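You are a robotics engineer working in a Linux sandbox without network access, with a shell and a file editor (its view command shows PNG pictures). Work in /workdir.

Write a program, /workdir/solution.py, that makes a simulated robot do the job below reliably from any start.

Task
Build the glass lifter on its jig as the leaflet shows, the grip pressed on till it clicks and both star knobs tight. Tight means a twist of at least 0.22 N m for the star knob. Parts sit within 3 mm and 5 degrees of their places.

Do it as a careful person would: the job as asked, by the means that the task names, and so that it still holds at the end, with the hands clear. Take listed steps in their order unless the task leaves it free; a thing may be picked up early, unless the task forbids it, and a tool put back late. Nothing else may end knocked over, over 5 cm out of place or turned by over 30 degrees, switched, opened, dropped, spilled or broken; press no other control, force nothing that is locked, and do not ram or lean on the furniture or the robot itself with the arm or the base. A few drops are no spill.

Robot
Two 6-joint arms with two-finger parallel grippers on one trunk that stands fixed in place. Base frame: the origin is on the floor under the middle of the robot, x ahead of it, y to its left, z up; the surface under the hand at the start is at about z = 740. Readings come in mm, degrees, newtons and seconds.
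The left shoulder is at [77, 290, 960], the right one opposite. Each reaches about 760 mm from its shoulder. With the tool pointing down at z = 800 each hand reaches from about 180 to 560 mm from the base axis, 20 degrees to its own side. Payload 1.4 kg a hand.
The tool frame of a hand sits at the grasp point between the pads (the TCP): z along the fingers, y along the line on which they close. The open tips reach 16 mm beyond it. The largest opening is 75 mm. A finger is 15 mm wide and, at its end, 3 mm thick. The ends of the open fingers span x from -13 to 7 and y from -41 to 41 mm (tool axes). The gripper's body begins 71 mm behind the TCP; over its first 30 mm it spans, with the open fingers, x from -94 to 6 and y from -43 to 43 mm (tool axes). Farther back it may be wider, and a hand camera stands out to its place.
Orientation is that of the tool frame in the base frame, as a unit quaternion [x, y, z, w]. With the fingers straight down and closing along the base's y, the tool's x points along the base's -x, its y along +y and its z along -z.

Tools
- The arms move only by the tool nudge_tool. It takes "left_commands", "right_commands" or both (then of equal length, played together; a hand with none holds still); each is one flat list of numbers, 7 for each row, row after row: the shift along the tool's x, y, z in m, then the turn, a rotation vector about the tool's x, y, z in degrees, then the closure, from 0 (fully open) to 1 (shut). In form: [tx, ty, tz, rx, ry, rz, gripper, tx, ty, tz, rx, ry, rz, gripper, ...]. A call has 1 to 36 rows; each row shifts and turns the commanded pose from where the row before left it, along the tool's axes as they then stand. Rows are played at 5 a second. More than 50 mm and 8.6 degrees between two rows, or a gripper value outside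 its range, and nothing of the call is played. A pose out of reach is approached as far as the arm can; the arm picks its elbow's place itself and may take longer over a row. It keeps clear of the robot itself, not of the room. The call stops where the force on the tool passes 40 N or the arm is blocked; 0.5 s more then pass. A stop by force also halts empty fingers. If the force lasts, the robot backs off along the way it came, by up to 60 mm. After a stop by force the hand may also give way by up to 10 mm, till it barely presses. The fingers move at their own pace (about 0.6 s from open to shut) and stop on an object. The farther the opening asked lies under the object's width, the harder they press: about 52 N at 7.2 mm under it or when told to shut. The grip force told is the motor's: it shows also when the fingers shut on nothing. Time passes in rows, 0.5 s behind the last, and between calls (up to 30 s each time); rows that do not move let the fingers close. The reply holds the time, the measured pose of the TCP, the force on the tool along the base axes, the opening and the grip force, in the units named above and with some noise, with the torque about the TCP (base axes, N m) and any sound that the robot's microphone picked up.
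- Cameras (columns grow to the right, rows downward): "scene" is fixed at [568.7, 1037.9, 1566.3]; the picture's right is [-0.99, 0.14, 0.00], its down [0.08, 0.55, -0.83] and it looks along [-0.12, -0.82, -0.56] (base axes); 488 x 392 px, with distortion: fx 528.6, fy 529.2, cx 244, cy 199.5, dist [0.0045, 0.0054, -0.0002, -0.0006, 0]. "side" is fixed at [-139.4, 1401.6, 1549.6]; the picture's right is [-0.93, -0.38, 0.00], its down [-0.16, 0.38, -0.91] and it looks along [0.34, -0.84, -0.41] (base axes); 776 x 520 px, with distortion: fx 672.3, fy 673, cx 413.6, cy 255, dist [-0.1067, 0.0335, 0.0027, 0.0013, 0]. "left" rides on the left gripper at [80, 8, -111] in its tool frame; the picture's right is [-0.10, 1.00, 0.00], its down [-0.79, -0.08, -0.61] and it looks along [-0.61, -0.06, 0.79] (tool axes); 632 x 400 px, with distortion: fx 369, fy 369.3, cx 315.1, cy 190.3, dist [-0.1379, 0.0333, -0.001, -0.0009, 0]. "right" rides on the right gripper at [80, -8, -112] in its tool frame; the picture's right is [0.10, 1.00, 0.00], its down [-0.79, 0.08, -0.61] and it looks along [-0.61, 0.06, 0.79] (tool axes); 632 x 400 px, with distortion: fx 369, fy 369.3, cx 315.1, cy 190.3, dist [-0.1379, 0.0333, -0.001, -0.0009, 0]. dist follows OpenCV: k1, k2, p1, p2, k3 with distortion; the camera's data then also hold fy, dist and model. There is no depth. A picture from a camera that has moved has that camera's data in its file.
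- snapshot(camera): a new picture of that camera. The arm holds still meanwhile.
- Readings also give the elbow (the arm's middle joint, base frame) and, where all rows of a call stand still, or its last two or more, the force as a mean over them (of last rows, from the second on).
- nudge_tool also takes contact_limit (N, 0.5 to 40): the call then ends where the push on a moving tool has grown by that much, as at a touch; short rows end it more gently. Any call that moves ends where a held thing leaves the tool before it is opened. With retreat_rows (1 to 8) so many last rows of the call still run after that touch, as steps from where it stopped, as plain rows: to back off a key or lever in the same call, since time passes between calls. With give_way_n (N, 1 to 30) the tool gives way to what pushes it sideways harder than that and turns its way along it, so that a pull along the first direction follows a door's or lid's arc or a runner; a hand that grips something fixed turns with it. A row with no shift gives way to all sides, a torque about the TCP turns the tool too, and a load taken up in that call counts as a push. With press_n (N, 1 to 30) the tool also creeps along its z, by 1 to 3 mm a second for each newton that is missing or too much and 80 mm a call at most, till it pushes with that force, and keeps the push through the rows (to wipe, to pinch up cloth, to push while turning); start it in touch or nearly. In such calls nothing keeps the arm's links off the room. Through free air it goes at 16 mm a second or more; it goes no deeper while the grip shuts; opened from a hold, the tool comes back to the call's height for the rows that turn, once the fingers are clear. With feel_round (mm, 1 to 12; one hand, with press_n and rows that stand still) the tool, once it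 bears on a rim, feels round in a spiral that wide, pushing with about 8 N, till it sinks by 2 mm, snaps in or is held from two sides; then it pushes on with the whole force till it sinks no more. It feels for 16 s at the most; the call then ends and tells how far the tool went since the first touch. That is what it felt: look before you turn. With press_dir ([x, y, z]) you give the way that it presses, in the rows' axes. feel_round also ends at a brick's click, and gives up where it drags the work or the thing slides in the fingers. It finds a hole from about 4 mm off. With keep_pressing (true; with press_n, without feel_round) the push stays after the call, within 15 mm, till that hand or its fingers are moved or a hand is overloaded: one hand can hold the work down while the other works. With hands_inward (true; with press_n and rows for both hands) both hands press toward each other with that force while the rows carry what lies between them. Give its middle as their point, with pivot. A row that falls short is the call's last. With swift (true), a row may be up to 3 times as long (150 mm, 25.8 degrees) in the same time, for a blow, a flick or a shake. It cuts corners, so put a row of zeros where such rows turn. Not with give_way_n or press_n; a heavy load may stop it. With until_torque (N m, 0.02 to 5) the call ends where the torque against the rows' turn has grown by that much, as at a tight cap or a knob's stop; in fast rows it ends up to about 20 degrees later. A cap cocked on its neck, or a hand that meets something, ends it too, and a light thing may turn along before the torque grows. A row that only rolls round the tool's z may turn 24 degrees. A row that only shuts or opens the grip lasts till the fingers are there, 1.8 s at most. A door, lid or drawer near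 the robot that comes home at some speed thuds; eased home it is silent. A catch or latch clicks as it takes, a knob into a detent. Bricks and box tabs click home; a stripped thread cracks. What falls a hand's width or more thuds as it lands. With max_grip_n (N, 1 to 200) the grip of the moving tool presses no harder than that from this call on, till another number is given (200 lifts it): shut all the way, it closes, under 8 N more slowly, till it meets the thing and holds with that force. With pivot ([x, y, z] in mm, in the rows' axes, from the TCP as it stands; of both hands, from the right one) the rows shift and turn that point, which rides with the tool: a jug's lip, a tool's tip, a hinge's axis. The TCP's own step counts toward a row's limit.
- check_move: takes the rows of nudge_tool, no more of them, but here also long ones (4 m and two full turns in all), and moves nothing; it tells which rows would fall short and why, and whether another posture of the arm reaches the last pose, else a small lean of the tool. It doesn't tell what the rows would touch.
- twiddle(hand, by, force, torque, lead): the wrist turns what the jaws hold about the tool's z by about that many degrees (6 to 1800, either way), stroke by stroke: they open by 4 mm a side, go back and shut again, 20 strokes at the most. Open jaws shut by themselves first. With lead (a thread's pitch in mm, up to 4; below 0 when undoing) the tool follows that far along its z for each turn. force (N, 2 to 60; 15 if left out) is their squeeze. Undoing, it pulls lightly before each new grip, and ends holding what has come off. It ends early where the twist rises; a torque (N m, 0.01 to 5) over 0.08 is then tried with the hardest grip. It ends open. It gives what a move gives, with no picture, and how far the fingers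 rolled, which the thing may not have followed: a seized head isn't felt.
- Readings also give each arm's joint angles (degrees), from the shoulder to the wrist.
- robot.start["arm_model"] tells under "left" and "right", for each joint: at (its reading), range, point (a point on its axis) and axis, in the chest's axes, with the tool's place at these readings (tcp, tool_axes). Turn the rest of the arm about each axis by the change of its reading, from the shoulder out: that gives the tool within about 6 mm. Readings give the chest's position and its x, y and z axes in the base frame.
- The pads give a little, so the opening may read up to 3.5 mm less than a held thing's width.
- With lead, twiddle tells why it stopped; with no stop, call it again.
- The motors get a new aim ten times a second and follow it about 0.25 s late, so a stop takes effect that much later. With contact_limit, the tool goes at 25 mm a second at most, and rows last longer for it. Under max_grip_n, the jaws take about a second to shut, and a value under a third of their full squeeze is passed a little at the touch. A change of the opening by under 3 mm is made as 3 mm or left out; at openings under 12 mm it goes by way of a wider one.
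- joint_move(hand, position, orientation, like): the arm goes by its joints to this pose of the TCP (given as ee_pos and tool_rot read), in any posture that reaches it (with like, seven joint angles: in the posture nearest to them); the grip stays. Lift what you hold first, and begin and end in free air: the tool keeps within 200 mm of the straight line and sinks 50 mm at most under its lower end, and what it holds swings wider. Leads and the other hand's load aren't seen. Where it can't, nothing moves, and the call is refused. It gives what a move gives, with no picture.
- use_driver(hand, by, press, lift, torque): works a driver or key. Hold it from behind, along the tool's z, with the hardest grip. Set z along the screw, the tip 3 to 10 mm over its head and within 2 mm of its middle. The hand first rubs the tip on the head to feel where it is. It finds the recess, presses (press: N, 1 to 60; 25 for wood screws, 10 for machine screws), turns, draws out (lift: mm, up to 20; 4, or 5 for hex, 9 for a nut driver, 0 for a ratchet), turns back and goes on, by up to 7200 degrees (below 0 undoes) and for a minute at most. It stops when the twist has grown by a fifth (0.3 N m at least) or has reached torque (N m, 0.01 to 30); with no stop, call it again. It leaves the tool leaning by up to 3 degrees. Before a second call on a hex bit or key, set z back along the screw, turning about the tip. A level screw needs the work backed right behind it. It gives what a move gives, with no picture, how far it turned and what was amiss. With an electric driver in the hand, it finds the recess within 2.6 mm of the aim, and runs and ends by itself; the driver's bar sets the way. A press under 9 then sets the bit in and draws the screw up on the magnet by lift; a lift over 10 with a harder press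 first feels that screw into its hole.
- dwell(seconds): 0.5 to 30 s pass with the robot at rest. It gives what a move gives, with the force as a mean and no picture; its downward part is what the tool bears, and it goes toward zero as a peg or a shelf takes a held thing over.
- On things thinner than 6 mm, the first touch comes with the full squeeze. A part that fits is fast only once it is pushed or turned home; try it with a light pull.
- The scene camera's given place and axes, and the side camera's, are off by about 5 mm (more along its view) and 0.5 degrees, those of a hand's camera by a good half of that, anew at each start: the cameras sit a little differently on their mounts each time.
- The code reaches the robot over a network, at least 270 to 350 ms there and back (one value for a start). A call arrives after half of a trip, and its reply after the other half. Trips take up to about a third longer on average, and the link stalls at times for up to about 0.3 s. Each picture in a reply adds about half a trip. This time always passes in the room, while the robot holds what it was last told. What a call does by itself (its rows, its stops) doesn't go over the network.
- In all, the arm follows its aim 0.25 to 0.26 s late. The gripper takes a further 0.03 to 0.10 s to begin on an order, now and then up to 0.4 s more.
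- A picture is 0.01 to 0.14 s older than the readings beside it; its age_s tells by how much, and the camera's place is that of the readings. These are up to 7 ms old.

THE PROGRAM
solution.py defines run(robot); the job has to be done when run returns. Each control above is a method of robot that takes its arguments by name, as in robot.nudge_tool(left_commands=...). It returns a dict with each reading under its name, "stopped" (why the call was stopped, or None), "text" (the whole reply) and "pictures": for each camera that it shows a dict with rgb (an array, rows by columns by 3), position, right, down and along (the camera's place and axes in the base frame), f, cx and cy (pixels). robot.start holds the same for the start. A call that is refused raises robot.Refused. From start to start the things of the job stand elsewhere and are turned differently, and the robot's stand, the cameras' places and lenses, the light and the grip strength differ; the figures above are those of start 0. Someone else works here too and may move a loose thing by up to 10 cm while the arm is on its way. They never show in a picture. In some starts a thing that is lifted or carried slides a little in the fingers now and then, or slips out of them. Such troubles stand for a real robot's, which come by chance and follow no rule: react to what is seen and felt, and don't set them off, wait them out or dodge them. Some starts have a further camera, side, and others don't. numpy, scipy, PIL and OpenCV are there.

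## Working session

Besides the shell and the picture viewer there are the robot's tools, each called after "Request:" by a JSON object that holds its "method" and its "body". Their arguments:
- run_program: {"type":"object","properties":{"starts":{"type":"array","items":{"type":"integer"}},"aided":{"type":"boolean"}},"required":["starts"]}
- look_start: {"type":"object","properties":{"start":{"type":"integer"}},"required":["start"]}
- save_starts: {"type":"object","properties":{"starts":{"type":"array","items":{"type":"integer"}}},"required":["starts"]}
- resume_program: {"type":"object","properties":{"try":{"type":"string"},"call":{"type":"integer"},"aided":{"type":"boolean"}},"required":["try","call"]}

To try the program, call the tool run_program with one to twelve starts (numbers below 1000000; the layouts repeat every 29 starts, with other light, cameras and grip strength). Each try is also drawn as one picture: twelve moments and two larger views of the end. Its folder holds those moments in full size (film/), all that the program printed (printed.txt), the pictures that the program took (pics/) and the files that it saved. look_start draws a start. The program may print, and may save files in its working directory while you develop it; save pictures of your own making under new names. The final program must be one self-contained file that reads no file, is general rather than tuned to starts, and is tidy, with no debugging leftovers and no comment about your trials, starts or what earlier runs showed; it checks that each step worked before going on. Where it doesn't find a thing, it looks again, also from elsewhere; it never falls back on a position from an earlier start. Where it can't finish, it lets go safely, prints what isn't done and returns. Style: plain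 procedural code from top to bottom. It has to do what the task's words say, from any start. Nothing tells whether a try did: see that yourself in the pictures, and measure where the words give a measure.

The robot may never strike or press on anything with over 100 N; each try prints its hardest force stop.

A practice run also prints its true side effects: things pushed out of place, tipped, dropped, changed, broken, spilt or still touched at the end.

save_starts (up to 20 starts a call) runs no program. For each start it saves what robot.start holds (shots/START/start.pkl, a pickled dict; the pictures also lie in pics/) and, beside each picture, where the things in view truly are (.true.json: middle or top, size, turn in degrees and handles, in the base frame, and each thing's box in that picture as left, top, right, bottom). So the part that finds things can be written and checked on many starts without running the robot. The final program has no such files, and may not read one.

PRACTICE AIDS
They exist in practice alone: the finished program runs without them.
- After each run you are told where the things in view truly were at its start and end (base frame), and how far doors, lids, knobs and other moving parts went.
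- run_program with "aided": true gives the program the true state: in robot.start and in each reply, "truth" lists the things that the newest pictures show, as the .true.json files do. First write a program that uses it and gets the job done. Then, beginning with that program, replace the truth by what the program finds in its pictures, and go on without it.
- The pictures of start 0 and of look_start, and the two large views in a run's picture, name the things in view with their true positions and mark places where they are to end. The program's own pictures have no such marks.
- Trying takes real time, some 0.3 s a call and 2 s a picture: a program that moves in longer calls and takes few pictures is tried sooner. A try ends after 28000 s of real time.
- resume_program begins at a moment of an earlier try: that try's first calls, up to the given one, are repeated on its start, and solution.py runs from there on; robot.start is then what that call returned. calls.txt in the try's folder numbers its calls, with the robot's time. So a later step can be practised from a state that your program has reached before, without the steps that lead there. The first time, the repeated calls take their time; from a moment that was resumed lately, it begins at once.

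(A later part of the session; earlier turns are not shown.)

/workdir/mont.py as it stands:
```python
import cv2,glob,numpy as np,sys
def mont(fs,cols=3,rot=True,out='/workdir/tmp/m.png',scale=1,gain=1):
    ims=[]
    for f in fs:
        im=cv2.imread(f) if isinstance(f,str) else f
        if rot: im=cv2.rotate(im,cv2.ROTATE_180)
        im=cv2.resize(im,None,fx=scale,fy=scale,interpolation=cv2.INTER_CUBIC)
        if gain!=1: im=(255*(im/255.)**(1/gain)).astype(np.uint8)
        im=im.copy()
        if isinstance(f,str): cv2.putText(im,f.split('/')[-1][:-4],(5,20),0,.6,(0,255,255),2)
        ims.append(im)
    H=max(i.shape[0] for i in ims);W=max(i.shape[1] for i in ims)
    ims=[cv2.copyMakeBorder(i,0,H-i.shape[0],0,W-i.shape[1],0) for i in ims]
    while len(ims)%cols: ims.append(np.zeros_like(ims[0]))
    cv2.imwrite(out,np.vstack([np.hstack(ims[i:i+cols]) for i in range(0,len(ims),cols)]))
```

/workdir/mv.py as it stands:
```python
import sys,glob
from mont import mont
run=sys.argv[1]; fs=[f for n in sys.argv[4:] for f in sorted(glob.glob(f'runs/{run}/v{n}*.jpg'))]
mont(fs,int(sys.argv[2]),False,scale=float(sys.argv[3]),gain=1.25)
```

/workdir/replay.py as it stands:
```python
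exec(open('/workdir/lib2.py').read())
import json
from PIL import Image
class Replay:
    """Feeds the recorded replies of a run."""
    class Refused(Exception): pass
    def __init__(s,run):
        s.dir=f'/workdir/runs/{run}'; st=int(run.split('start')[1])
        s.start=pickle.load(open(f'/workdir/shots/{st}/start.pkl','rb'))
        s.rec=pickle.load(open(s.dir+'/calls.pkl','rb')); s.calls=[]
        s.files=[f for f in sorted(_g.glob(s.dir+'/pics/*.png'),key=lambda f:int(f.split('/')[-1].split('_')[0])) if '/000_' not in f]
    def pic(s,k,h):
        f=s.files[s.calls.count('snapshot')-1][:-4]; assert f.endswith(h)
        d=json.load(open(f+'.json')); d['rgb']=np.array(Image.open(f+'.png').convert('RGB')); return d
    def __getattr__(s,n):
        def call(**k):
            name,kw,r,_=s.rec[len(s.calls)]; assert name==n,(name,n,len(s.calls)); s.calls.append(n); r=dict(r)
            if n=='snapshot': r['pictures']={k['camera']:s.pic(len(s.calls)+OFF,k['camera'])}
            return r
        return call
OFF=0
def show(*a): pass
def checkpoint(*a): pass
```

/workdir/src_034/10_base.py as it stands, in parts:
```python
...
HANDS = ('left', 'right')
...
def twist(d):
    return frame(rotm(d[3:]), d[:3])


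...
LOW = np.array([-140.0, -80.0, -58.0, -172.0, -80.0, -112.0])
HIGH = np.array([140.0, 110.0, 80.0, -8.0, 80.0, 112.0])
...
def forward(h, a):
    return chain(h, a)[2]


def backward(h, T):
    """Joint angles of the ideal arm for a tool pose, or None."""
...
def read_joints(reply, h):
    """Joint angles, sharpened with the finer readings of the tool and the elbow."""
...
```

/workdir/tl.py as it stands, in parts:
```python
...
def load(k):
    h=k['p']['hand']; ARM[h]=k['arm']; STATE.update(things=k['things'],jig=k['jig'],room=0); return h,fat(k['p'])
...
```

```bash
cd /workdir; ./lg.sh 034_start25 424 480 "." 150 | grep -v "route\| jig \| work " | head -40; ls runs/034_start25 | grep -E "^v4[2-6]" | tr '\n' ' '; sed -n 25,60p src/30_motion.py; sed -n 72,170p src/30_motion.py
```

```text
430 1109.2 left held knob 40.5 [1.02 0.01 -0.72 -0.03 -2.53 0.05] 0.94 104
430 1109.2 left bring 4 [1.21 -0.98 9.63 0.75 0.37 -0.1 ]
435 1120.2 left insert [-1.66 -0.2 0.93 0.08 -0.1 -0.01] [1.2, -1.3, 0.8]
436 1122.0 left pressed [-0.77 -0.82 2.4 0.01 -0.2 -0.01] [0.8, -1.8, 1.7]
438 1123.9 reply nudge_tool ['stops so far: 1', 'stopped in row 15 (left hand): the arm was blocked; the commanded pose is now the measured one']
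438 1127.6 left stopped: stopped in row 15 (left hand): the arm was blocked; the commanded pose is now the measured one
439 1127.6 reply joint_move ['stops so far: 1']
440 1128.6 knob placed [-0.6 -1.9 1. 0.4 0.3 -14.7] 0.26 13
440 1128.6 plan knob 1 2.56 right 16.0 False
441 1128.6 reply nudge_tool ['stops so far: 1']
442 1137.3 reply nudge_tool ['stops so far: 1']
443 1143.8 right look knob [-4.29 -1.53 2.87 -0.2 -0.3 -24.74] 0.83 104
444 1143.8 reply nudge_tool ['stops so far: 1']
445 1147.7 right look knob [-5.18 0.12 2.78 0.25 0.13 -25. ] 0.88 112
446 1147.7 reply nudge_tool ['stops so far: 1']
447 1151.5 reply nudge_tool ['stops so far: 1']
448 1153.0 reply nudge_tool ['stops so far: 1']
449 1154.4 reply nudge_tool ['stops so far: 1']
450 1155.9 reply nudge_tool ['stops so far: 1']
451 1157.3 reply nudge_tool ['stops so far: 1']
452 1158.7 reply nudge_tool ['stops so far: 1']
452 1161.2 right closed 40.1 error [-0.93 -0.07 -0.72 -0.35 -0.08 0.37] after [-0.92 -0.07 -0.7 -0.35 -0.08 0.37]
453 1161.2 reply nudge_tool ['stops so far: 1']
454 1165.3 right held knob 39.8 [1.39 1.56 -0.16 0.34 -5.63 1.03] 0.86 82
454 1165.3 right best turn inf
454 1165.3 ## carry failed: a pose is out of reach
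454 1165.3 ## slipped knob 39.8 [489.35 -0.29 864.28] [489.35 -0.29 864.28]
456 1165.3 reply nudge_tool ['stops so far: 1']
457 1170.3 ## awry [1.71 1.66 0.37 0.63 -8.95 1.91] 0.89
457 1170.3 right lay aside knob 7.18 [0.3, 0.0, 0.0]
458 1170.3 reply nudge_tool ['stops so far: 1']
459 1177.4 reply nudge_tool ['stops so far: 1']
460 1182.5 reply nudge_tool ['stops so far: 1']
462 1184.4 reply nudge_tool ['stops so far: 1']
463 1186.8 reply nudge_tool ['stops so far: 1']
464 1190.5 recheck poor knob 0.15 20 0.0
465 1190.5 reply nudge_tool ['stops so far: 1']
466 1199.7 reply nudge_tool ['stops so far: 1']
468 1206.0 reply nudge_tool ['stops so far: 1']
469 1213.9 reply nudge_tool ['stops so far: 1']
v423_held.jpg v423_jig.jpg v430_held.jpg v430_jig.jpg v440_nojig.jpg v440_placed.jpg v443_look_knob.jpg v445_look_knob.jpg v454_held.jpg v455_slip.jpg v457_awry.jpg v461_down.jpg v464_look_knob.jpg v467_search.jpg     P, A, T = chain(h, q)
    return (np.cross(A, T[:3, 3] - P) @ force / 1000 + A @ np.asarray(torque, float)) / STIFFNESS


def neutral(h, q):
    """The aim at which friction holds each joint in the middle of its band, under the load and the push wanted."""
    return q + ARM[h]['drag'].mean(0) + give(h, q, (ARM[h]['weight'] - ARM[h]['press']) * UP)


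def play(h, aims, widths=None, **options):
    """Sends a list of joint aims as rows."""
    arm = ARM[h]
    widths = [arm['asked']] * len(aims) if widths is None else widths
    aims, widths = list(aims), list(widths)
    for k in range(len(aims))[::-1]:
        last = aims[k - 1] if k else arm['aim']
        step = untwist(inv(forward(h, last)) @ forward(h, aims[k]))
        n = int(max(np.linalg.norm(step[:3]) / 42, np.linalg.norm(step[3:]) / 7.6)) + 1
        aims[k:k + 1], widths[k:k + 1] = np.linspace(last, aims[k], n + 1)[1:], [widths[k]] * n
    poses = [forward(h, a) for a in (arm['aim'], *aims)]
    rows = [[*(untwist(inv(A) @ B) / [1000, 1000, 1000, 1, 1, 1]), 1 - w / OPEN]
            for A, B, w in zip(poses, poses[1:], widths)]
    for first in range(0, len(rows), 36):
        chunk = rows[first:first + 36]
        reply = note(STATE['robot'].nudge_tool(**{h + '_commands': np.ravel(chunk).tolist()}, **options))
        arm['aim'], arm['asked'] = aims[first + len(chunk) - 1], widths[first + len(chunk) - 1]
        if reply['stopped']:
            log(h, 'stopped:', reply['stopped'])  #D
            anchor(h)
        if arm['held'] and abs(arm['width'] - arm['hold width']) > 3:
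            raise Slipped(h)
        if reply['stopped']:
            break
    return reply


def paced(h, path, pace):
    """Spreads rows along a joint path, about pace mm each, easing in and out."""
    path = np.array(path)
    moves = np.array([untwist(inv(forward(h, a)) @ forward(h, b)) for a, b in zip(path, path[1:])])
    steps = np.max([np.linalg.norm(moves[:, :3], axis=1), 4.5 * np.linalg.norm(moves[:, 3:], axis=1),
                    4.5 * np.abs(np.diff(path, axis=0)).max(1)], 0)
    length = np.r_[0, np.cumsum(steps + 1e-6)]
    n = int(np.ceil(length[-1] / pace)) + 2
    speed = np.minimum(np.minimum(np.arange(n) + 0.7, np.arange(n)[::-1] + 0.4), 2.5)
    at = np.cumsum(speed) / speed.sum() * length[-1]
    return np.column_stack([np.interp(at, length, path[:, j]) for j in JOINTS])


def follow(h, path, pace=25.0, width=None):
    """Runs along a joint path, leading each joint by its friction, and learns that friction."""
    arm = ARM[h]
    stops = paced(h, [arm['q'], *path], pace)
    way = np.diff(np.vstack([arm['q'], stops]), axis=0)
    way = np.clip(way / np.linalg.norm(way, axis=1)[:, None].clip(1e-6) * 25, -1, 1)
    band = (arm['drag'][1] - arm['drag'][0]) / 2
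    aims = [neutral(h, q) + band * w for q, w in zip(stops, way)]
    aims += [aims[-1]] * 2 + [neutral(h, stops[-1])]
    moved_far = np.abs(stops[-1] - stops[max(0, len(stops) - 7)]) > 1.0
    reply = play(h, aims, None if width is None else [width] * len(aims))
    miss = arm['q'] - stops[-1]
    if not arm['press'] and not reply['stopped'] and np.abs(miss).max() < 1.5:
        arm['drag'][(way[-1] > 0).astype(int), JOINTS] -= 0.5 * miss * (moved_far & (np.abs(way[-1]) == 1))
    log(h, 'follow miss', miss, way[-1].round(1), len(aims))  #D
    return reply


def go_straight(h, goal, pace=8.0, width=None):
    """Moves the tool straight toward a pose, as far as the arm reaches."""
    start, path = tool_pose(h), [ARM[h]['q']]
    for s in np.linspace(0, 1, 2 + int(np.abs(untwist(inv(start) @ goal)).max() / 6)):
        q = joints_for(h, between(start, goal, s), 5)
        path += [] if q is None else [q]
    lead = PLAY * np.clip((path[-1] - path[-2:][0]) / 0.05, -1, 1)
    return follow(h, [q + lead for q in path[2:] or path[-1:]], pace, width)


def pulse(h, step):
    """Moves joints by small steps: a short push past their friction, then back to rest."""
    arm = ARM[h]
    before, way = arm['q'], np.sign(step)
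    side = (way > 0).astype(int)
    push = np.abs(step) + arm['breakaway'][side, JOINTS]
    out = neutral(h, before) + way * push
    play(h, [out, out, neutral(h, before + step)])
    gone = (arm['q'] - before) * way
    change = np.where(gone > 0.03, 0.6 * (np.abs(step) - gone), np.minimum(np.abs(step), 0.15) + 0.08)
    arm['breakaway'][side, JOINTS] += np.clip(change, -0.4, 0.4) * np.abs(way)
    arm['breakaway'] = np.clip(arm['breakaway'], 0.3 * BREAKAWAY, BREAKAWAY + 1.0)
    log(h, 'pulse', step, '->', arm['q'] - before)  #D


def error_of(h, goal, point):
    """What a point of the tool, and the tool's turn, still lack to a pose (world axes)."""
    T = tool_pose(h)
    return np.r_[apply(goal, point) - apply(T, point), rotvec(goal[:3, :3] @ T[:3, :3].T)]


def settle(h, goal, point, within, tries=10):
    """Pulses the tool onto a pose. within: the allowed level, height, lean and turn errors at the tool's point."""
    arm = ARM[h]
    allowed = np.array(within, float)[[0, 0, 1, 2, 2, 3]]
    for _ in range(tries):
        error = error_of(h, goal, point) / allowed
        if error @ error < 1:
            break
        places, axes, T = true_chain(h, arm['link'])
        J = levers(places, axes, apply(T, point)) / allowed[:, None]
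        options = []
        for used in JOINT_SETS[1:]:
            K = J * used
            scatter = (K * K).sum(0)
            step = np.linalg.solve(K.T @ K + np.diag(0.05 * scatter + 1e-3), K.T @ error)
            options.append((((K @ step - error) ** 2).sum() + scatter @ (0.1 ** 2 + 0.05 * step ** 2), step))
        expected, step = min(options, key=lambda option: option[0])
        if expected > error @ error - 0.4:
            break
        step = np.where(np.abs(step) > 0.01, arm['link'] + step + PLAY * np.sign(step) - arm['q'], 0)
        pulse(h, np.clip(step, -2.5, 2.5))


def bear(h, force, rows=3):
    """Presses down with a force in N from where the tool stands, and keeps that push in the moves that follow."""
    arm = ARM[h]
    arm['press'] = force
    aim = neutral(h, arm['q'])
    return play(h, [arm['aim'] + s * (aim - arm['aim']) for s in np.minimum(np.arange(1, rows + 3) / rows, 1)])


def set_fingers(h, width, rows, **options):
    """Opens or shuts the fingers while the arm rests."""
    play(h, [ARM[h]['aim']] * rows, [width] * rows, **options)
    return ARM[h]['width']
```

```bash
cd /workdir; grep -E "^ *(409|41[0-9]|42[0-9]|43[0-9]) " runs/034_start25/log.txt | grep -E "pulse|follow" | sed 's/  */ /g; s/\[ /[/g' | cut -c1-120; cat > t67.py <<'E'
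exec(open('tl.py').read())
C=pickle.load(open('runs/034_start25/calls.pkl','rb'))
for i in (408,415,422,429,433,434,435,436,437,438):
    n,k,r,a=C[i]; print(i+1,n,np.round(r['left_ee_pos'],1),read_joints(r,'left').round(1),r['left_force'],r['left_width'])
print(LOW,HIGH)
E
python t67.py; rm -f tmp/m.png; python mv.py 034_start25 3 0.52 423_jig 430_jig 440_placed 443 454 464
```

```text
410 1081.4 left pulse [0. 0. -0.56 -0.58 0. 0. ] -> [0.06 0.05 -1.09 -0.38 -0.06 -0. ]
411 1082.8 left pulse [0. 0.43 0. 0. 0. 0. ] -> [0.05 -0.03 0.28 -0.34 -0.02 -0.01]
412 1084.3 left pulse [0. 0.24 0. 0.44 0. 0. ] -> [0.02 0.16 -0.31 0.5 0.04 -0.01]
413 1085.8 left pulse [0. 0.34 0. 0. 0. 0. ] -> [-0.09 0.17 -0.68 -0.06 -0.01 0.02]
414 1087.2 left pulse [0. 0.39 0. 0.66 0. 0. ] -> [0.03 1.09 -0.83 1.33 0. 0.01]
415 1088.8 left pulse [0. -0.45 0. 0. 0. 0. ] -> [0.09 -0.45 0.21 -0.16 -0.01 -0.02]
417 1091.3 left pulse [0. 0. 0. -0.26 0. 0.28] -> [0.04 -0.14 -0.7 -0.21 -0. 0.22]
418 1093.0 left pulse [0. 0.62 0. 0.53 0. 0. ] -> [0. 0.11 -3.03 1.09 0. -0.01]
419 1094.5 left pulse [0. 1.43 1.1 0.99 0. 0. ] -> [0.05 1.49 0.82 0.74 -0.03 0.02]
420 1096.3 left pulse [0. 0. 0.48 0. 0. 0. ] -> [-0.01 -0.05 -0.51 0.08 0.01 0. ]
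421 1097.8 left pulse [0. 0.48 0. 0.61 0. 0. ] -> [0.01 0.02 -0.16 0.34 0.01 -0. ]
422 1099.5 left pulse [0. 0.5 0. 0.43 0. 0. ] -> [-0.01 0.6 -0.69 0.25 -0.08 0. ]
424 1101.9 left pulse [0. 0.45 0.44 0.33 -0.22 0. ] -> [0.08 0.43 0.44 0.8 -0.22 0. ]
425 1103.4 left pulse [0. 0. 0. -0.56 0. 0. ] -> [-0.01 0.05 -0.15 -0.79 0.07 0. ]
426 1104.8 left pulse [0. 0. 0. 0.38 0. 0. ] -> [-0.05 -0.29 -0.39 0.01 0.03 -0. ]
427 1106.3 left pulse [0. 0.54 0. 0.6 0. 0. ] -> [0.03 0.38 0.06 0.33 0.02 -0.01]
428 1107.7 left pulse [0. 0. 0.39 0. 0. 0. ] -> [-0.02 0.13 1.34 -1.35 -0.01 0.01]
429 1109.2 left pulse [0. -0.65 0. 0.58 0. 0. ] -> [-0.01 0.03 -0.12 0.1 -0.06 -0. ]
431 1111.7 left pulse [0. -1.03 0. 0.26 0. 0. ] -> [0.05 0.02 -0.52 0.45 -0. -0.01]
432 1113.1 left pulse [0. -0.84 0. 0.21 0. 0. ] -> [0.03 -0.82 -0.3 0.23 -0.1 -0.01]
433 1114.6 left pulse [0. 0. 0. 0.26 0. 0. ] -> [0.01 0.05 -0.11 0.07 -0.02 0. ]
434 1116.2 left pulse [0. 0. 0. 0.3 0. 0. ] -> [0.01 -0.37 0.52 0.02 0. -0. ]
435 1120.2 left follow miss [0.16 0.79 -1.36 0.55 -0.15 -0.17] [-0.8 1. -1. 1. 1. -0.1] 15
439 1128.6 left follow miss [0.07 3.05 12.79 -2.75 -0.25 -0.03] [0. 1. -1. 1. -0. -0.] 16Traceback (most recent call last):
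  File "/workdir/t67.py", line 4, in <module>
    n,k,r,a=C[i]; print(i+1,n,np.round(r['left_ee_pos'],1),read_joints(r,'left').round(1),r['left_force'],r['left_width'])
                                       ~^^^^^^^^^^^^^^^
KeyError: 'left_ee_pos'
```

View /workdir/tmp/m.png

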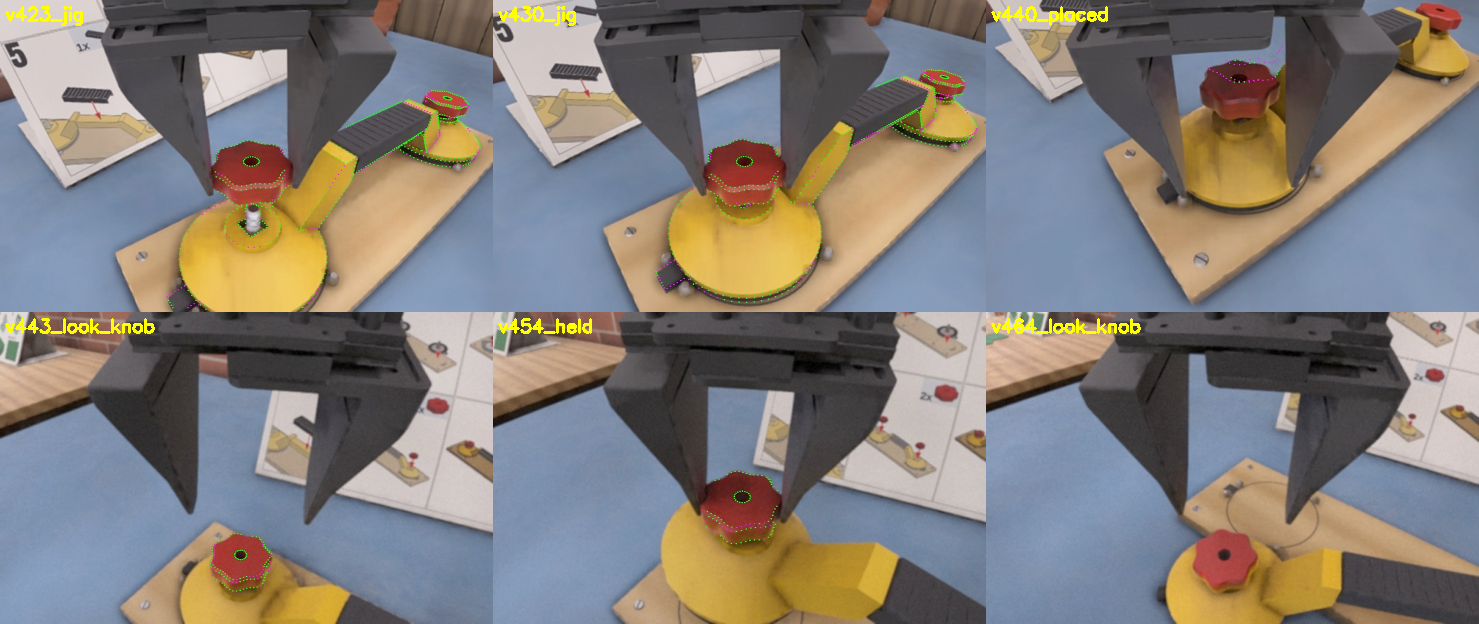

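```bash
cd /workdir; cat > t67.py <<'E'
exec(open('tl.py').read())
C=pickle.load(open('runs/034_start25/calls.pkl','rb'))
for i in (393,399,401,407,409,412,416,417,418,419,428,433,434,435,436,437,438):
    n,k,r,a=C[i]
    if 'left_ee_pos' in r: print(i+1,n[:5],np.round(r['left_ee_pos']),read_joints(r,'left').round(1),(a['left']-read_joints(r,'left')).round(1),r['left_force'])
print(LOW,HIGH); print(C[437][2]['text'][:900])
E
python t67.py | sed 's/  */ /g'; sed -n 60,224p src/10_base.py | grep -n -A28 "^def joints_for"; grep -n -B1 -A3 "^LOW\|^HIGH\|^STIFF\|^BIAS\|^FRICTION" src/*.py | cut -c1-170 | head -30
```

```text
394 nudge [494. -5. 850.] [-34.3 57. -40.3 -35.9 -1.8 3.2] [ 15.5 11.7 -11.7 -3.2 -2.3 -8.9] [-0.4, 0.9, -0.8]
400 nudge [503. -12. 838.] [-34.2 59.2 -41.5 -38.2 -2.2 3.4] [-0.1 -0.1 -0.2 -0.3 0. -0.3] [-1.7, 1.1, -1.3]
402 nudge [502. -12. 829.] [-34.3 59.5 -40.1 -39.7 -2.1 3.2] [ 0.1 -0.9 -1. 0.9 -0.2 0. ] [1.3, -2.1, 5.3]
408 nudge [498. -18. 832.] [-35. 61.2 -44.3 -36.3 -1.8 3.9] [-0.1 -1. -2.8 2.6 -0.1 -0. ] [-0.4, 1.7, -1.4]
410 nudge [504. -21. 838.] [-35. 61.3 -45.4 -36.7 -1.9 3.9] [-0.2 -1. 1.2 -0.6 0.2 -0. ] [1.0, -1.4, -0.8]
413 nudge [506. -22. 838.] [-35. 61.6 -46.1 -36.6 -1.9 3.9] [ 0.1 -0.9 1.4 -0.7 -0. -0.2] [-2.3, 2.3, -1.0]
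417 nudge [507. -22. 840.] [-34.8 62.1 -47.4 -35.6 -1.9 4.1] [-0.1 -0.6 0.9 -0.4 0. -0.4] [-0.6, -0.6, 0.3]
418 nudge [513. -26. 854.] [-34.8 62.2 -50.4 -34.5 -1.9 4.1] [-0. -0.7 4.1 -1.9 0. -0.1] [0.2, -0.3, 0.8]
419 nudge [506. -20. 835.] [-34.8 63.7 -49.6 -33.8 -1.9 4.1] [-0.1 -1.8 2.6 -2. 0. -0.2] [-2.1, 0.7, -1.7]
420 nudge [507. -21. 838.] [-34.8 63.6 -50.1 -33.7 -1.9 4.1] [-0.1 -0.8 1.2 -0.5 0. -0.2] [-0.6, 0.5, -1.2]
429 nudge [504. -20. 824.] [-34.8 65. -49.8 -34. -2.2 4.1] [ 0. -0.9 -0.4 0.5 0.1 -0.2] [0.9, -1.3, -1.3]
434 nudge [506. -20. 836.] [-34.7 63.8 -50.2 -33.2 -2.3 4.1] [-0. -0.5 -0. -0.6 0. -0.2] [-2.3, 1.8, -2.6]
435 nudge [506. -22. 823.] [-35. 68.2 -55.9 -30.3 -1.7 3.8] [ 0.4 -4.8 5.6 -3.4 -0.6 0.1] [1.2, -1.3, 0.8]
436 nudge [506. -22. 822.] [-34.9 67.8 -55. -30.9 -1.8 3.8] [-0.3 -0.9 0.9 -0.6 0.3 -0. ] [0.8, -1.8, 1.7]
437 nudge [506. -21. 823.] [-34.9 67.6 -54.9 -30.9 -1.7 3.8] [-0.1 1. -0. 0.5 0.1 -0.2] [1.1, -0.9, -0.6]
438 nudge [475. 2. 795.] [-34.7 71.8 -57.3 -22. -2. 3.8] [-0.2 -4.8 2.7 -9.6 0.2 -0.2] [1.6, -2.0, -0.8]
439 joint [467. 6. 778.] [-34.8 74. -57.5 -21.2 -2.1 3.8] [ -0.1 -3.8 -12.4 2.1 0.3 -0.2] [3.5, -2.1, -0.1]
[-140. -80. -58. -172. -80. -112.] [140. 110. 80. -8. 80. 112.]
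time: 1127.6
left_ee_pos: [474.8, 2.1, 795.2]
left_tool_rot: [0.266, 0.962, -0.038, 0.055]
left_force: [1.6, -2.0, -0.8]
left_ft_torque: [0.02, -0.01, 0.02]
left_width: 53.4
left_grip_force: 0.0
left_joint angles: [34.7, 71.8, 0.0, 32.7, 68.0, 88.0, 3.8]
left_elbow: [282.8, 146.0, 1042.0]
right_ee_pos: [239.5, -501.3, 951.3]
right_tool_rot: [0.323, 0.946, -0.012, 0.016]
right_force: [-0.6, -0.2, -0.3]
right_ft_torque: [0.0, -0.02, 0.0]
right_width: 53.0
right_grip_force: 0.1
right_joint angles: [-46.6, 7.2, 0.0, 103.2, 67.4, 90.4, -8.9]
right_elbow: [96.0, -338.9, 1222.0]
left joints allow a turn about the tool's z of: [120.0, -110.0]
chest position: [-0.1, -0.0, 960.0]
chest axes: [[1.0, 0.0, 0.0], [0.0, 1.0, 0.0], [0.0, 0.0, 1.0]]
stops so far: 1
stopped in row 15 (left hand): the arm was blocked; the commanded pose is now the measured one
155:def joints_for(h, T, slack=0.0):
156-    """Joint readings that bring the true tool to a pose, or None if that is out of range."""
157-    a = backward(h, inv(footing(h)) @ T)
158-    if a is None:
159-        return None
160-    q = a - ARM[h]['errors'][:6]
161-    if (q < LOW - slack * LEEWAY).any() or (q > HIGH + slack).any():
162-        return None
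163-    return q - SAG * gravity(h, q)
164-
165-
src/10_base.py-125-
src/10_base.py:126:LOW = np.array([-140.0, -80.0, -58.0, -172.0, -80.0, -112.0])
src/10_base.py:127:HIGH = np.array([140.0, 110.0, 80.0, -8.0, 80.0, 112.0])
src/10_base.py-128-LEEWAY = np.array([1.0, 1.0, 2.2, 1.0, 1.0, 1.0])
src/10_base.py-129-TCP_OFFSET = np.array([-44.0, 0.0, -166.3])
src/10_base.py-130-LINK_MASS = np.array([1.4, 1.0, 0.45, 0.35, 0.8])
--
src/30_motion.py-2-
src/30_motion.py:3:STIFFNESS = np.radians([80.0, 80.0, 80.0, 10.0, 10.0, 10.0])
src/30_motion.py:4:FRICTION = np.array([0.5, 1.7, 1.1, 1.2, 1.05, 1.0])
src/30_motion.py-5-BREAKAWAY = np.array([0.8, 1.8, 1.05, 1.2, 1.3, 1.0])
src/30_motion.py:6:BIAS = np.array([0.0, -0.3, -0.3, 0.1, 0.0, 0.0])
src/30_motion.py-7-JOINTS = np.arange(6)
src/30_motion.py-8-JOINT_SETS = np.array(list(itertools.product((False, True), repeat=6)))
src/30_motion.py-9-
```

```bash
cd /workdir; cat > t68.py <<'E'
exec(open('tl.py').read())
for run in sorted(glob.glob('runs/02[678]_*')+glob.glob('runs/03*')):
    try: C=pickle.load(open(run+'/calls.pkl','rb'))
    except Exception: continue
    for h in HANDS:
        rows=[(read_joints(c[2],h),C[i+1][3][h],i+1,c[2]['stopped']) for i,c in enumerate(C[:-1]) if h+'_ee_pos' in c[2] and C[i+1][3][h] is not None]
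        q,a,i,s=min(rows,key=lambda r:min(r[0][2],r[1][2]))
        worst=max((r for r in rows if r[0][2]<-40),key=lambda r:abs(r[0][2]-r[1][2]),default=None)
        if min(q[2],a[2])<-54: print(run[5:],h[0],i,q.round()[:4],'aim',a[2].round(1),'| worst',worst[2],worst[0][2].round(1),worst[1][2].round(1),(worst[3] or '')[30:60])
print(pickle.load(open('shots/0/start.pkl','rb'))['arm_model']['left'] if 0 else [ (j['at'],j['range']) for j in pickle.load(open('shots/0/start.pkl','rb'))['arm_model']['left']['joints']])
E
python t68.py 2>&1 | sed 's/  */ /g' | tail -32; sed -n 131,154p src/10_base.py; grep -n -A24 "^def backward" src/10_base.py | head -40
```

```text
026_start74 r 31 [ -9. 84. -55. -93.] aim -54.7 | worst 37 -52.1 -53.5 
026_start76 l 1065 [-40. 73. -71. -15.] aim -69.0 | worst 1037 -44.0 -49.1 
026_start76 r 548 [ 24. 60. -53. -6.] aim -56.0 | worst 227 -50.4 -55.3 
026_start77 r 198 [ 17. 65. -60. -9.] aim -59.1 | worst 730 -58.2 -55.6 
027_start102 l 85 [-41. 81. -75. -5.] aim -70.3 | worst 90 -73.6 -66.0 
027_start103 r 55 [ -5. 81. -57. -83.] aim -56.0 | worst 31 -47.6 -46.3 
027_start106 r 382 [ 19. 63. -59. -11.] aim -61.8 | worst 353 -54.6 -57.7 
027_start87 r 165 [ 23. 76. -57. -61.] aim -58.9 | worst 165 -57.1 -58.9 
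027_start97 l 54 [-33. 72. -60. -8.] aim -62.3 | worst 68 -50.4 -55.1 
028_start123 l 596 [-28. 62. -56. -29.] aim -53.3 | worst 596 -56.1 -53.3 
028_start123 r 221 [ 18. 68. -64. -15.] aim -64.0 | worst 327 -54.0 -56.9 
028_start127 l 102 [-11. 62. -57. -16.] aim -57.3 | worst 102 -57.4 -57.3 
028_start127 r 200 [ 28. 62. -54. -11.] aim -53.0 | worst 184 -42.7 -43.9 
028_start130 l 156 [-35. 71. -69. -19.] aim -63.8 | worst 156 -68.7 -63.8 
028_start132 r 272 [ -9. 83. -53. -94.] aim -54.3 | worst 312 -51.2 -52.7 
028_start133 r 298 [ 15. 79. -59. -28.] aim -60.0 | worst 379 -54.1 -55.7 
028_start134 l 172 [-36. 70. -64. -22.] aim -64.7 | worst 173 -53.4 -56.6 
028_start135 r 271 [ 17. 65. -62. -8.] aim -60.7 | worst 207 -41.7 -43.6 
030_start132 r 11 [ -4. 92. -62. -98.] aim -60.9 | worst 15 -61.6 -60.5 
034_start161 r 34 [ -9. 91. -62. -94.] aim -63.2 | worst 243 -57.1 -60.1 
034_start20 l 393 [-31. 65. -57. -14.] aim -62.0 | worst 393 -56.8 -62.0 
034_start22 r 174 [ 6. 72. -57. -30.] aim -56.7 | worst 163 -45.3 -46.1 
034_start23 l 101 [-33. 69. -56. -25.] aim -55.3 | worst 111 -49.6 -48.5 
034_start23 r 742 [ 32. 69. -66. -11.] aim -67.1 | worst 579 -48.5 -50.7 
034_start24 l 117 [-31. 74. -63. -7.] aim -63.2 | worst 604 -41.2 -45.6 
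034_start25 l 438 [-35. 72. -57. -22.] aim -69.9 | worst 438 -57.3 -69.9 the arm was blocked; the comm
034_start25 r 456 [ 33. 69. -70. -15.] aim -66.6 | worst 456 -70.2 -66.6 
Traceback (most recent call last):
 File "/workdir/t68.py", line 10, in <module>
 print(pickle.load(open('shots/0/start.pkl','rb'))['arm_model']['left'] if 0 else [ (j['at'],j['range']) for j in pickle.load(open('shots/0/start.pkl','rb'))['arm_model']['left']['joints']])
 ~~~~~~~~~~~~~~~~~~~~~~~~~~~~~~~~~~~~~~~~~~~~~~~~~~~~~~~~~~~~~~~~^^^^^^^^^^
KeyError: 'joints'
SAG = np.array([0.0, 0.06, 0.25, 0.55, 0.5, 0.0])
PLAY = np.array([0.17, 0.09, 0.04, 0.08, 0.12, 0.07])


def shoulder(h):
    return np.array([60.0, 300.0 * SIDE[h], 960.0])


def chain(h, a):
    """Joint places, joint axes and tool pose of the ideal arm."""
    R1 = rz(a[0])
    R2 = R1 @ ry(a[1])
    R3 = R2 @ ry(a[2])
    R4 = R3 @ ry(a[3])
    R5 = R4 @ rx(a[4])
    R6 = R5 @ rz(a[5])
    places = np.cumsum([shoulder(h), 20 * R1[:, 0], 264 * R2[:, 2], R3 @ [245, 0, 60], -74 * R4[:, 2], np.zeros(3)], 0)
    axes = np.array([UP, R1[:, 1], R1[:, 1], R1[:, 1], R4[:, 0], R5[:, 2]])
    return places, axes, frame(R6 @ FLIP, places[5] + R6 @ TCP_OFFSET)


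def forward(h, a):
    return chain(h, a)[2]

156:def backward(h, T):
157-    """Joint angles of the ideal arm for a tool pose, or None."""
158-    R = T[:3, :3] @ FLIP
159-    wrist = T[:3, 3] - R @ TCP_OFFSET - shoulder(h)
160-    a1 = np.degrees(np.arctan2(wrist[1], wrist[0]))
161-    M = rz(-a1) @ R
162-    pitch, a5, a6 = np.degrees([np.arctan2(M[0, 2], M[2, 2]), np.arcsin(-M[1, 2]), np.arctan2(M[1, 0], M[1, 1])])
163-    u = rz(-a1) @ wrist + ry(pitch) @ [0, 0, 74] - [20, 0, 0]
164-    fore = np.hypot(245, 60)
165-    cosine = (u @ u - 264 ** 2 - fore ** 2) / (2 * 264 * fore)
166-    if abs(cosine) > 1:
167-        return None
168-    bend = np.arccos(cosine)
169-    a2 = np.degrees(np.arctan2(u[0], u[2]) - np.arctan2(fore * np.sin(bend), 264 + fore * cosine))
170-    a3 = np.degrees(bend - np.arctan2(245, 60))
171-    return np.array([a1, a2, a3, pitch - a2 - a3, a5, a6])
172-
173-
174-def levers(places, axes, point):
175-    """Shift of a point (mm) and turn (degrees) for one degree about each axis."""
176-    return np.vstack([np.radians(np.cross(axes, point - places).T), axes.T])
177-
178-
179-def gravity(h, q):
180-    """Torque of the arm's own weight on each joint, N m."""
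```

```bash
cd /workdir; cat > t67.py <<'E'
exec(open('tl.py').read())
C=pickle.load(open('runs/034_start25/calls.pkl','rb'))
for i in (380,391,393,396,399,404,407,411,413,416,417,418,419,421,425,427,430,433,434,436):
    n,k,r,a=C[i]
    if 'left_ee_pos' in r:
        q=read_joints(r,'left'); aim=C[i+1][3]['left']
        print(i+1,q[1:4].round(1),'q-aim',(q-aim)[1:4].round(1),'fk',(forward('left',q)[:3,3]-r['left_ee_pos']).round(1),round(r['time']-C[i-1][2]['time'],1),len(k['left_commands'])//7)
T=forward('left',C[437][3]['left'])
for row in np.reshape(C[437][1]['left_commands'],(-1,7)):
    T=T@twist(row[:6]*[1000,1000,1000,1,1,1]); a=backward('left',T); print(T[:3,3].round(),a[1:4].round(1) if a is not None else None,end='; ')
E
python t67.py | sed 's/  */ /g'
```

```text
381 [ 59.3 -40.7 -40.5] q-aim [ 0.5 -0.4 0.2] fk [ 0. -0. 0.1] 6.1 26
392 [ 69.3 -52.6 -38.5] q-aim [ 0.6 -0.6 0.6] fk [ 0. 0. -0.] 2.8 10Traceback (most recent call last):
  File "/workdir/t67.py", line 7, in <module>
    print(i+1,q[1:4].round(1),'q-aim',(q-aim)[1:4].round(1),'fk',(forward('left',q)[:3,3]-r['left_ee_pos']).round(1),round(r['time']-C[i-1][2]['time'],1),len(k['left_commands'])//7)
                                                                                                                                     ~~~~~~~~~^^^^^^^^
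KeyError: 'time'
```

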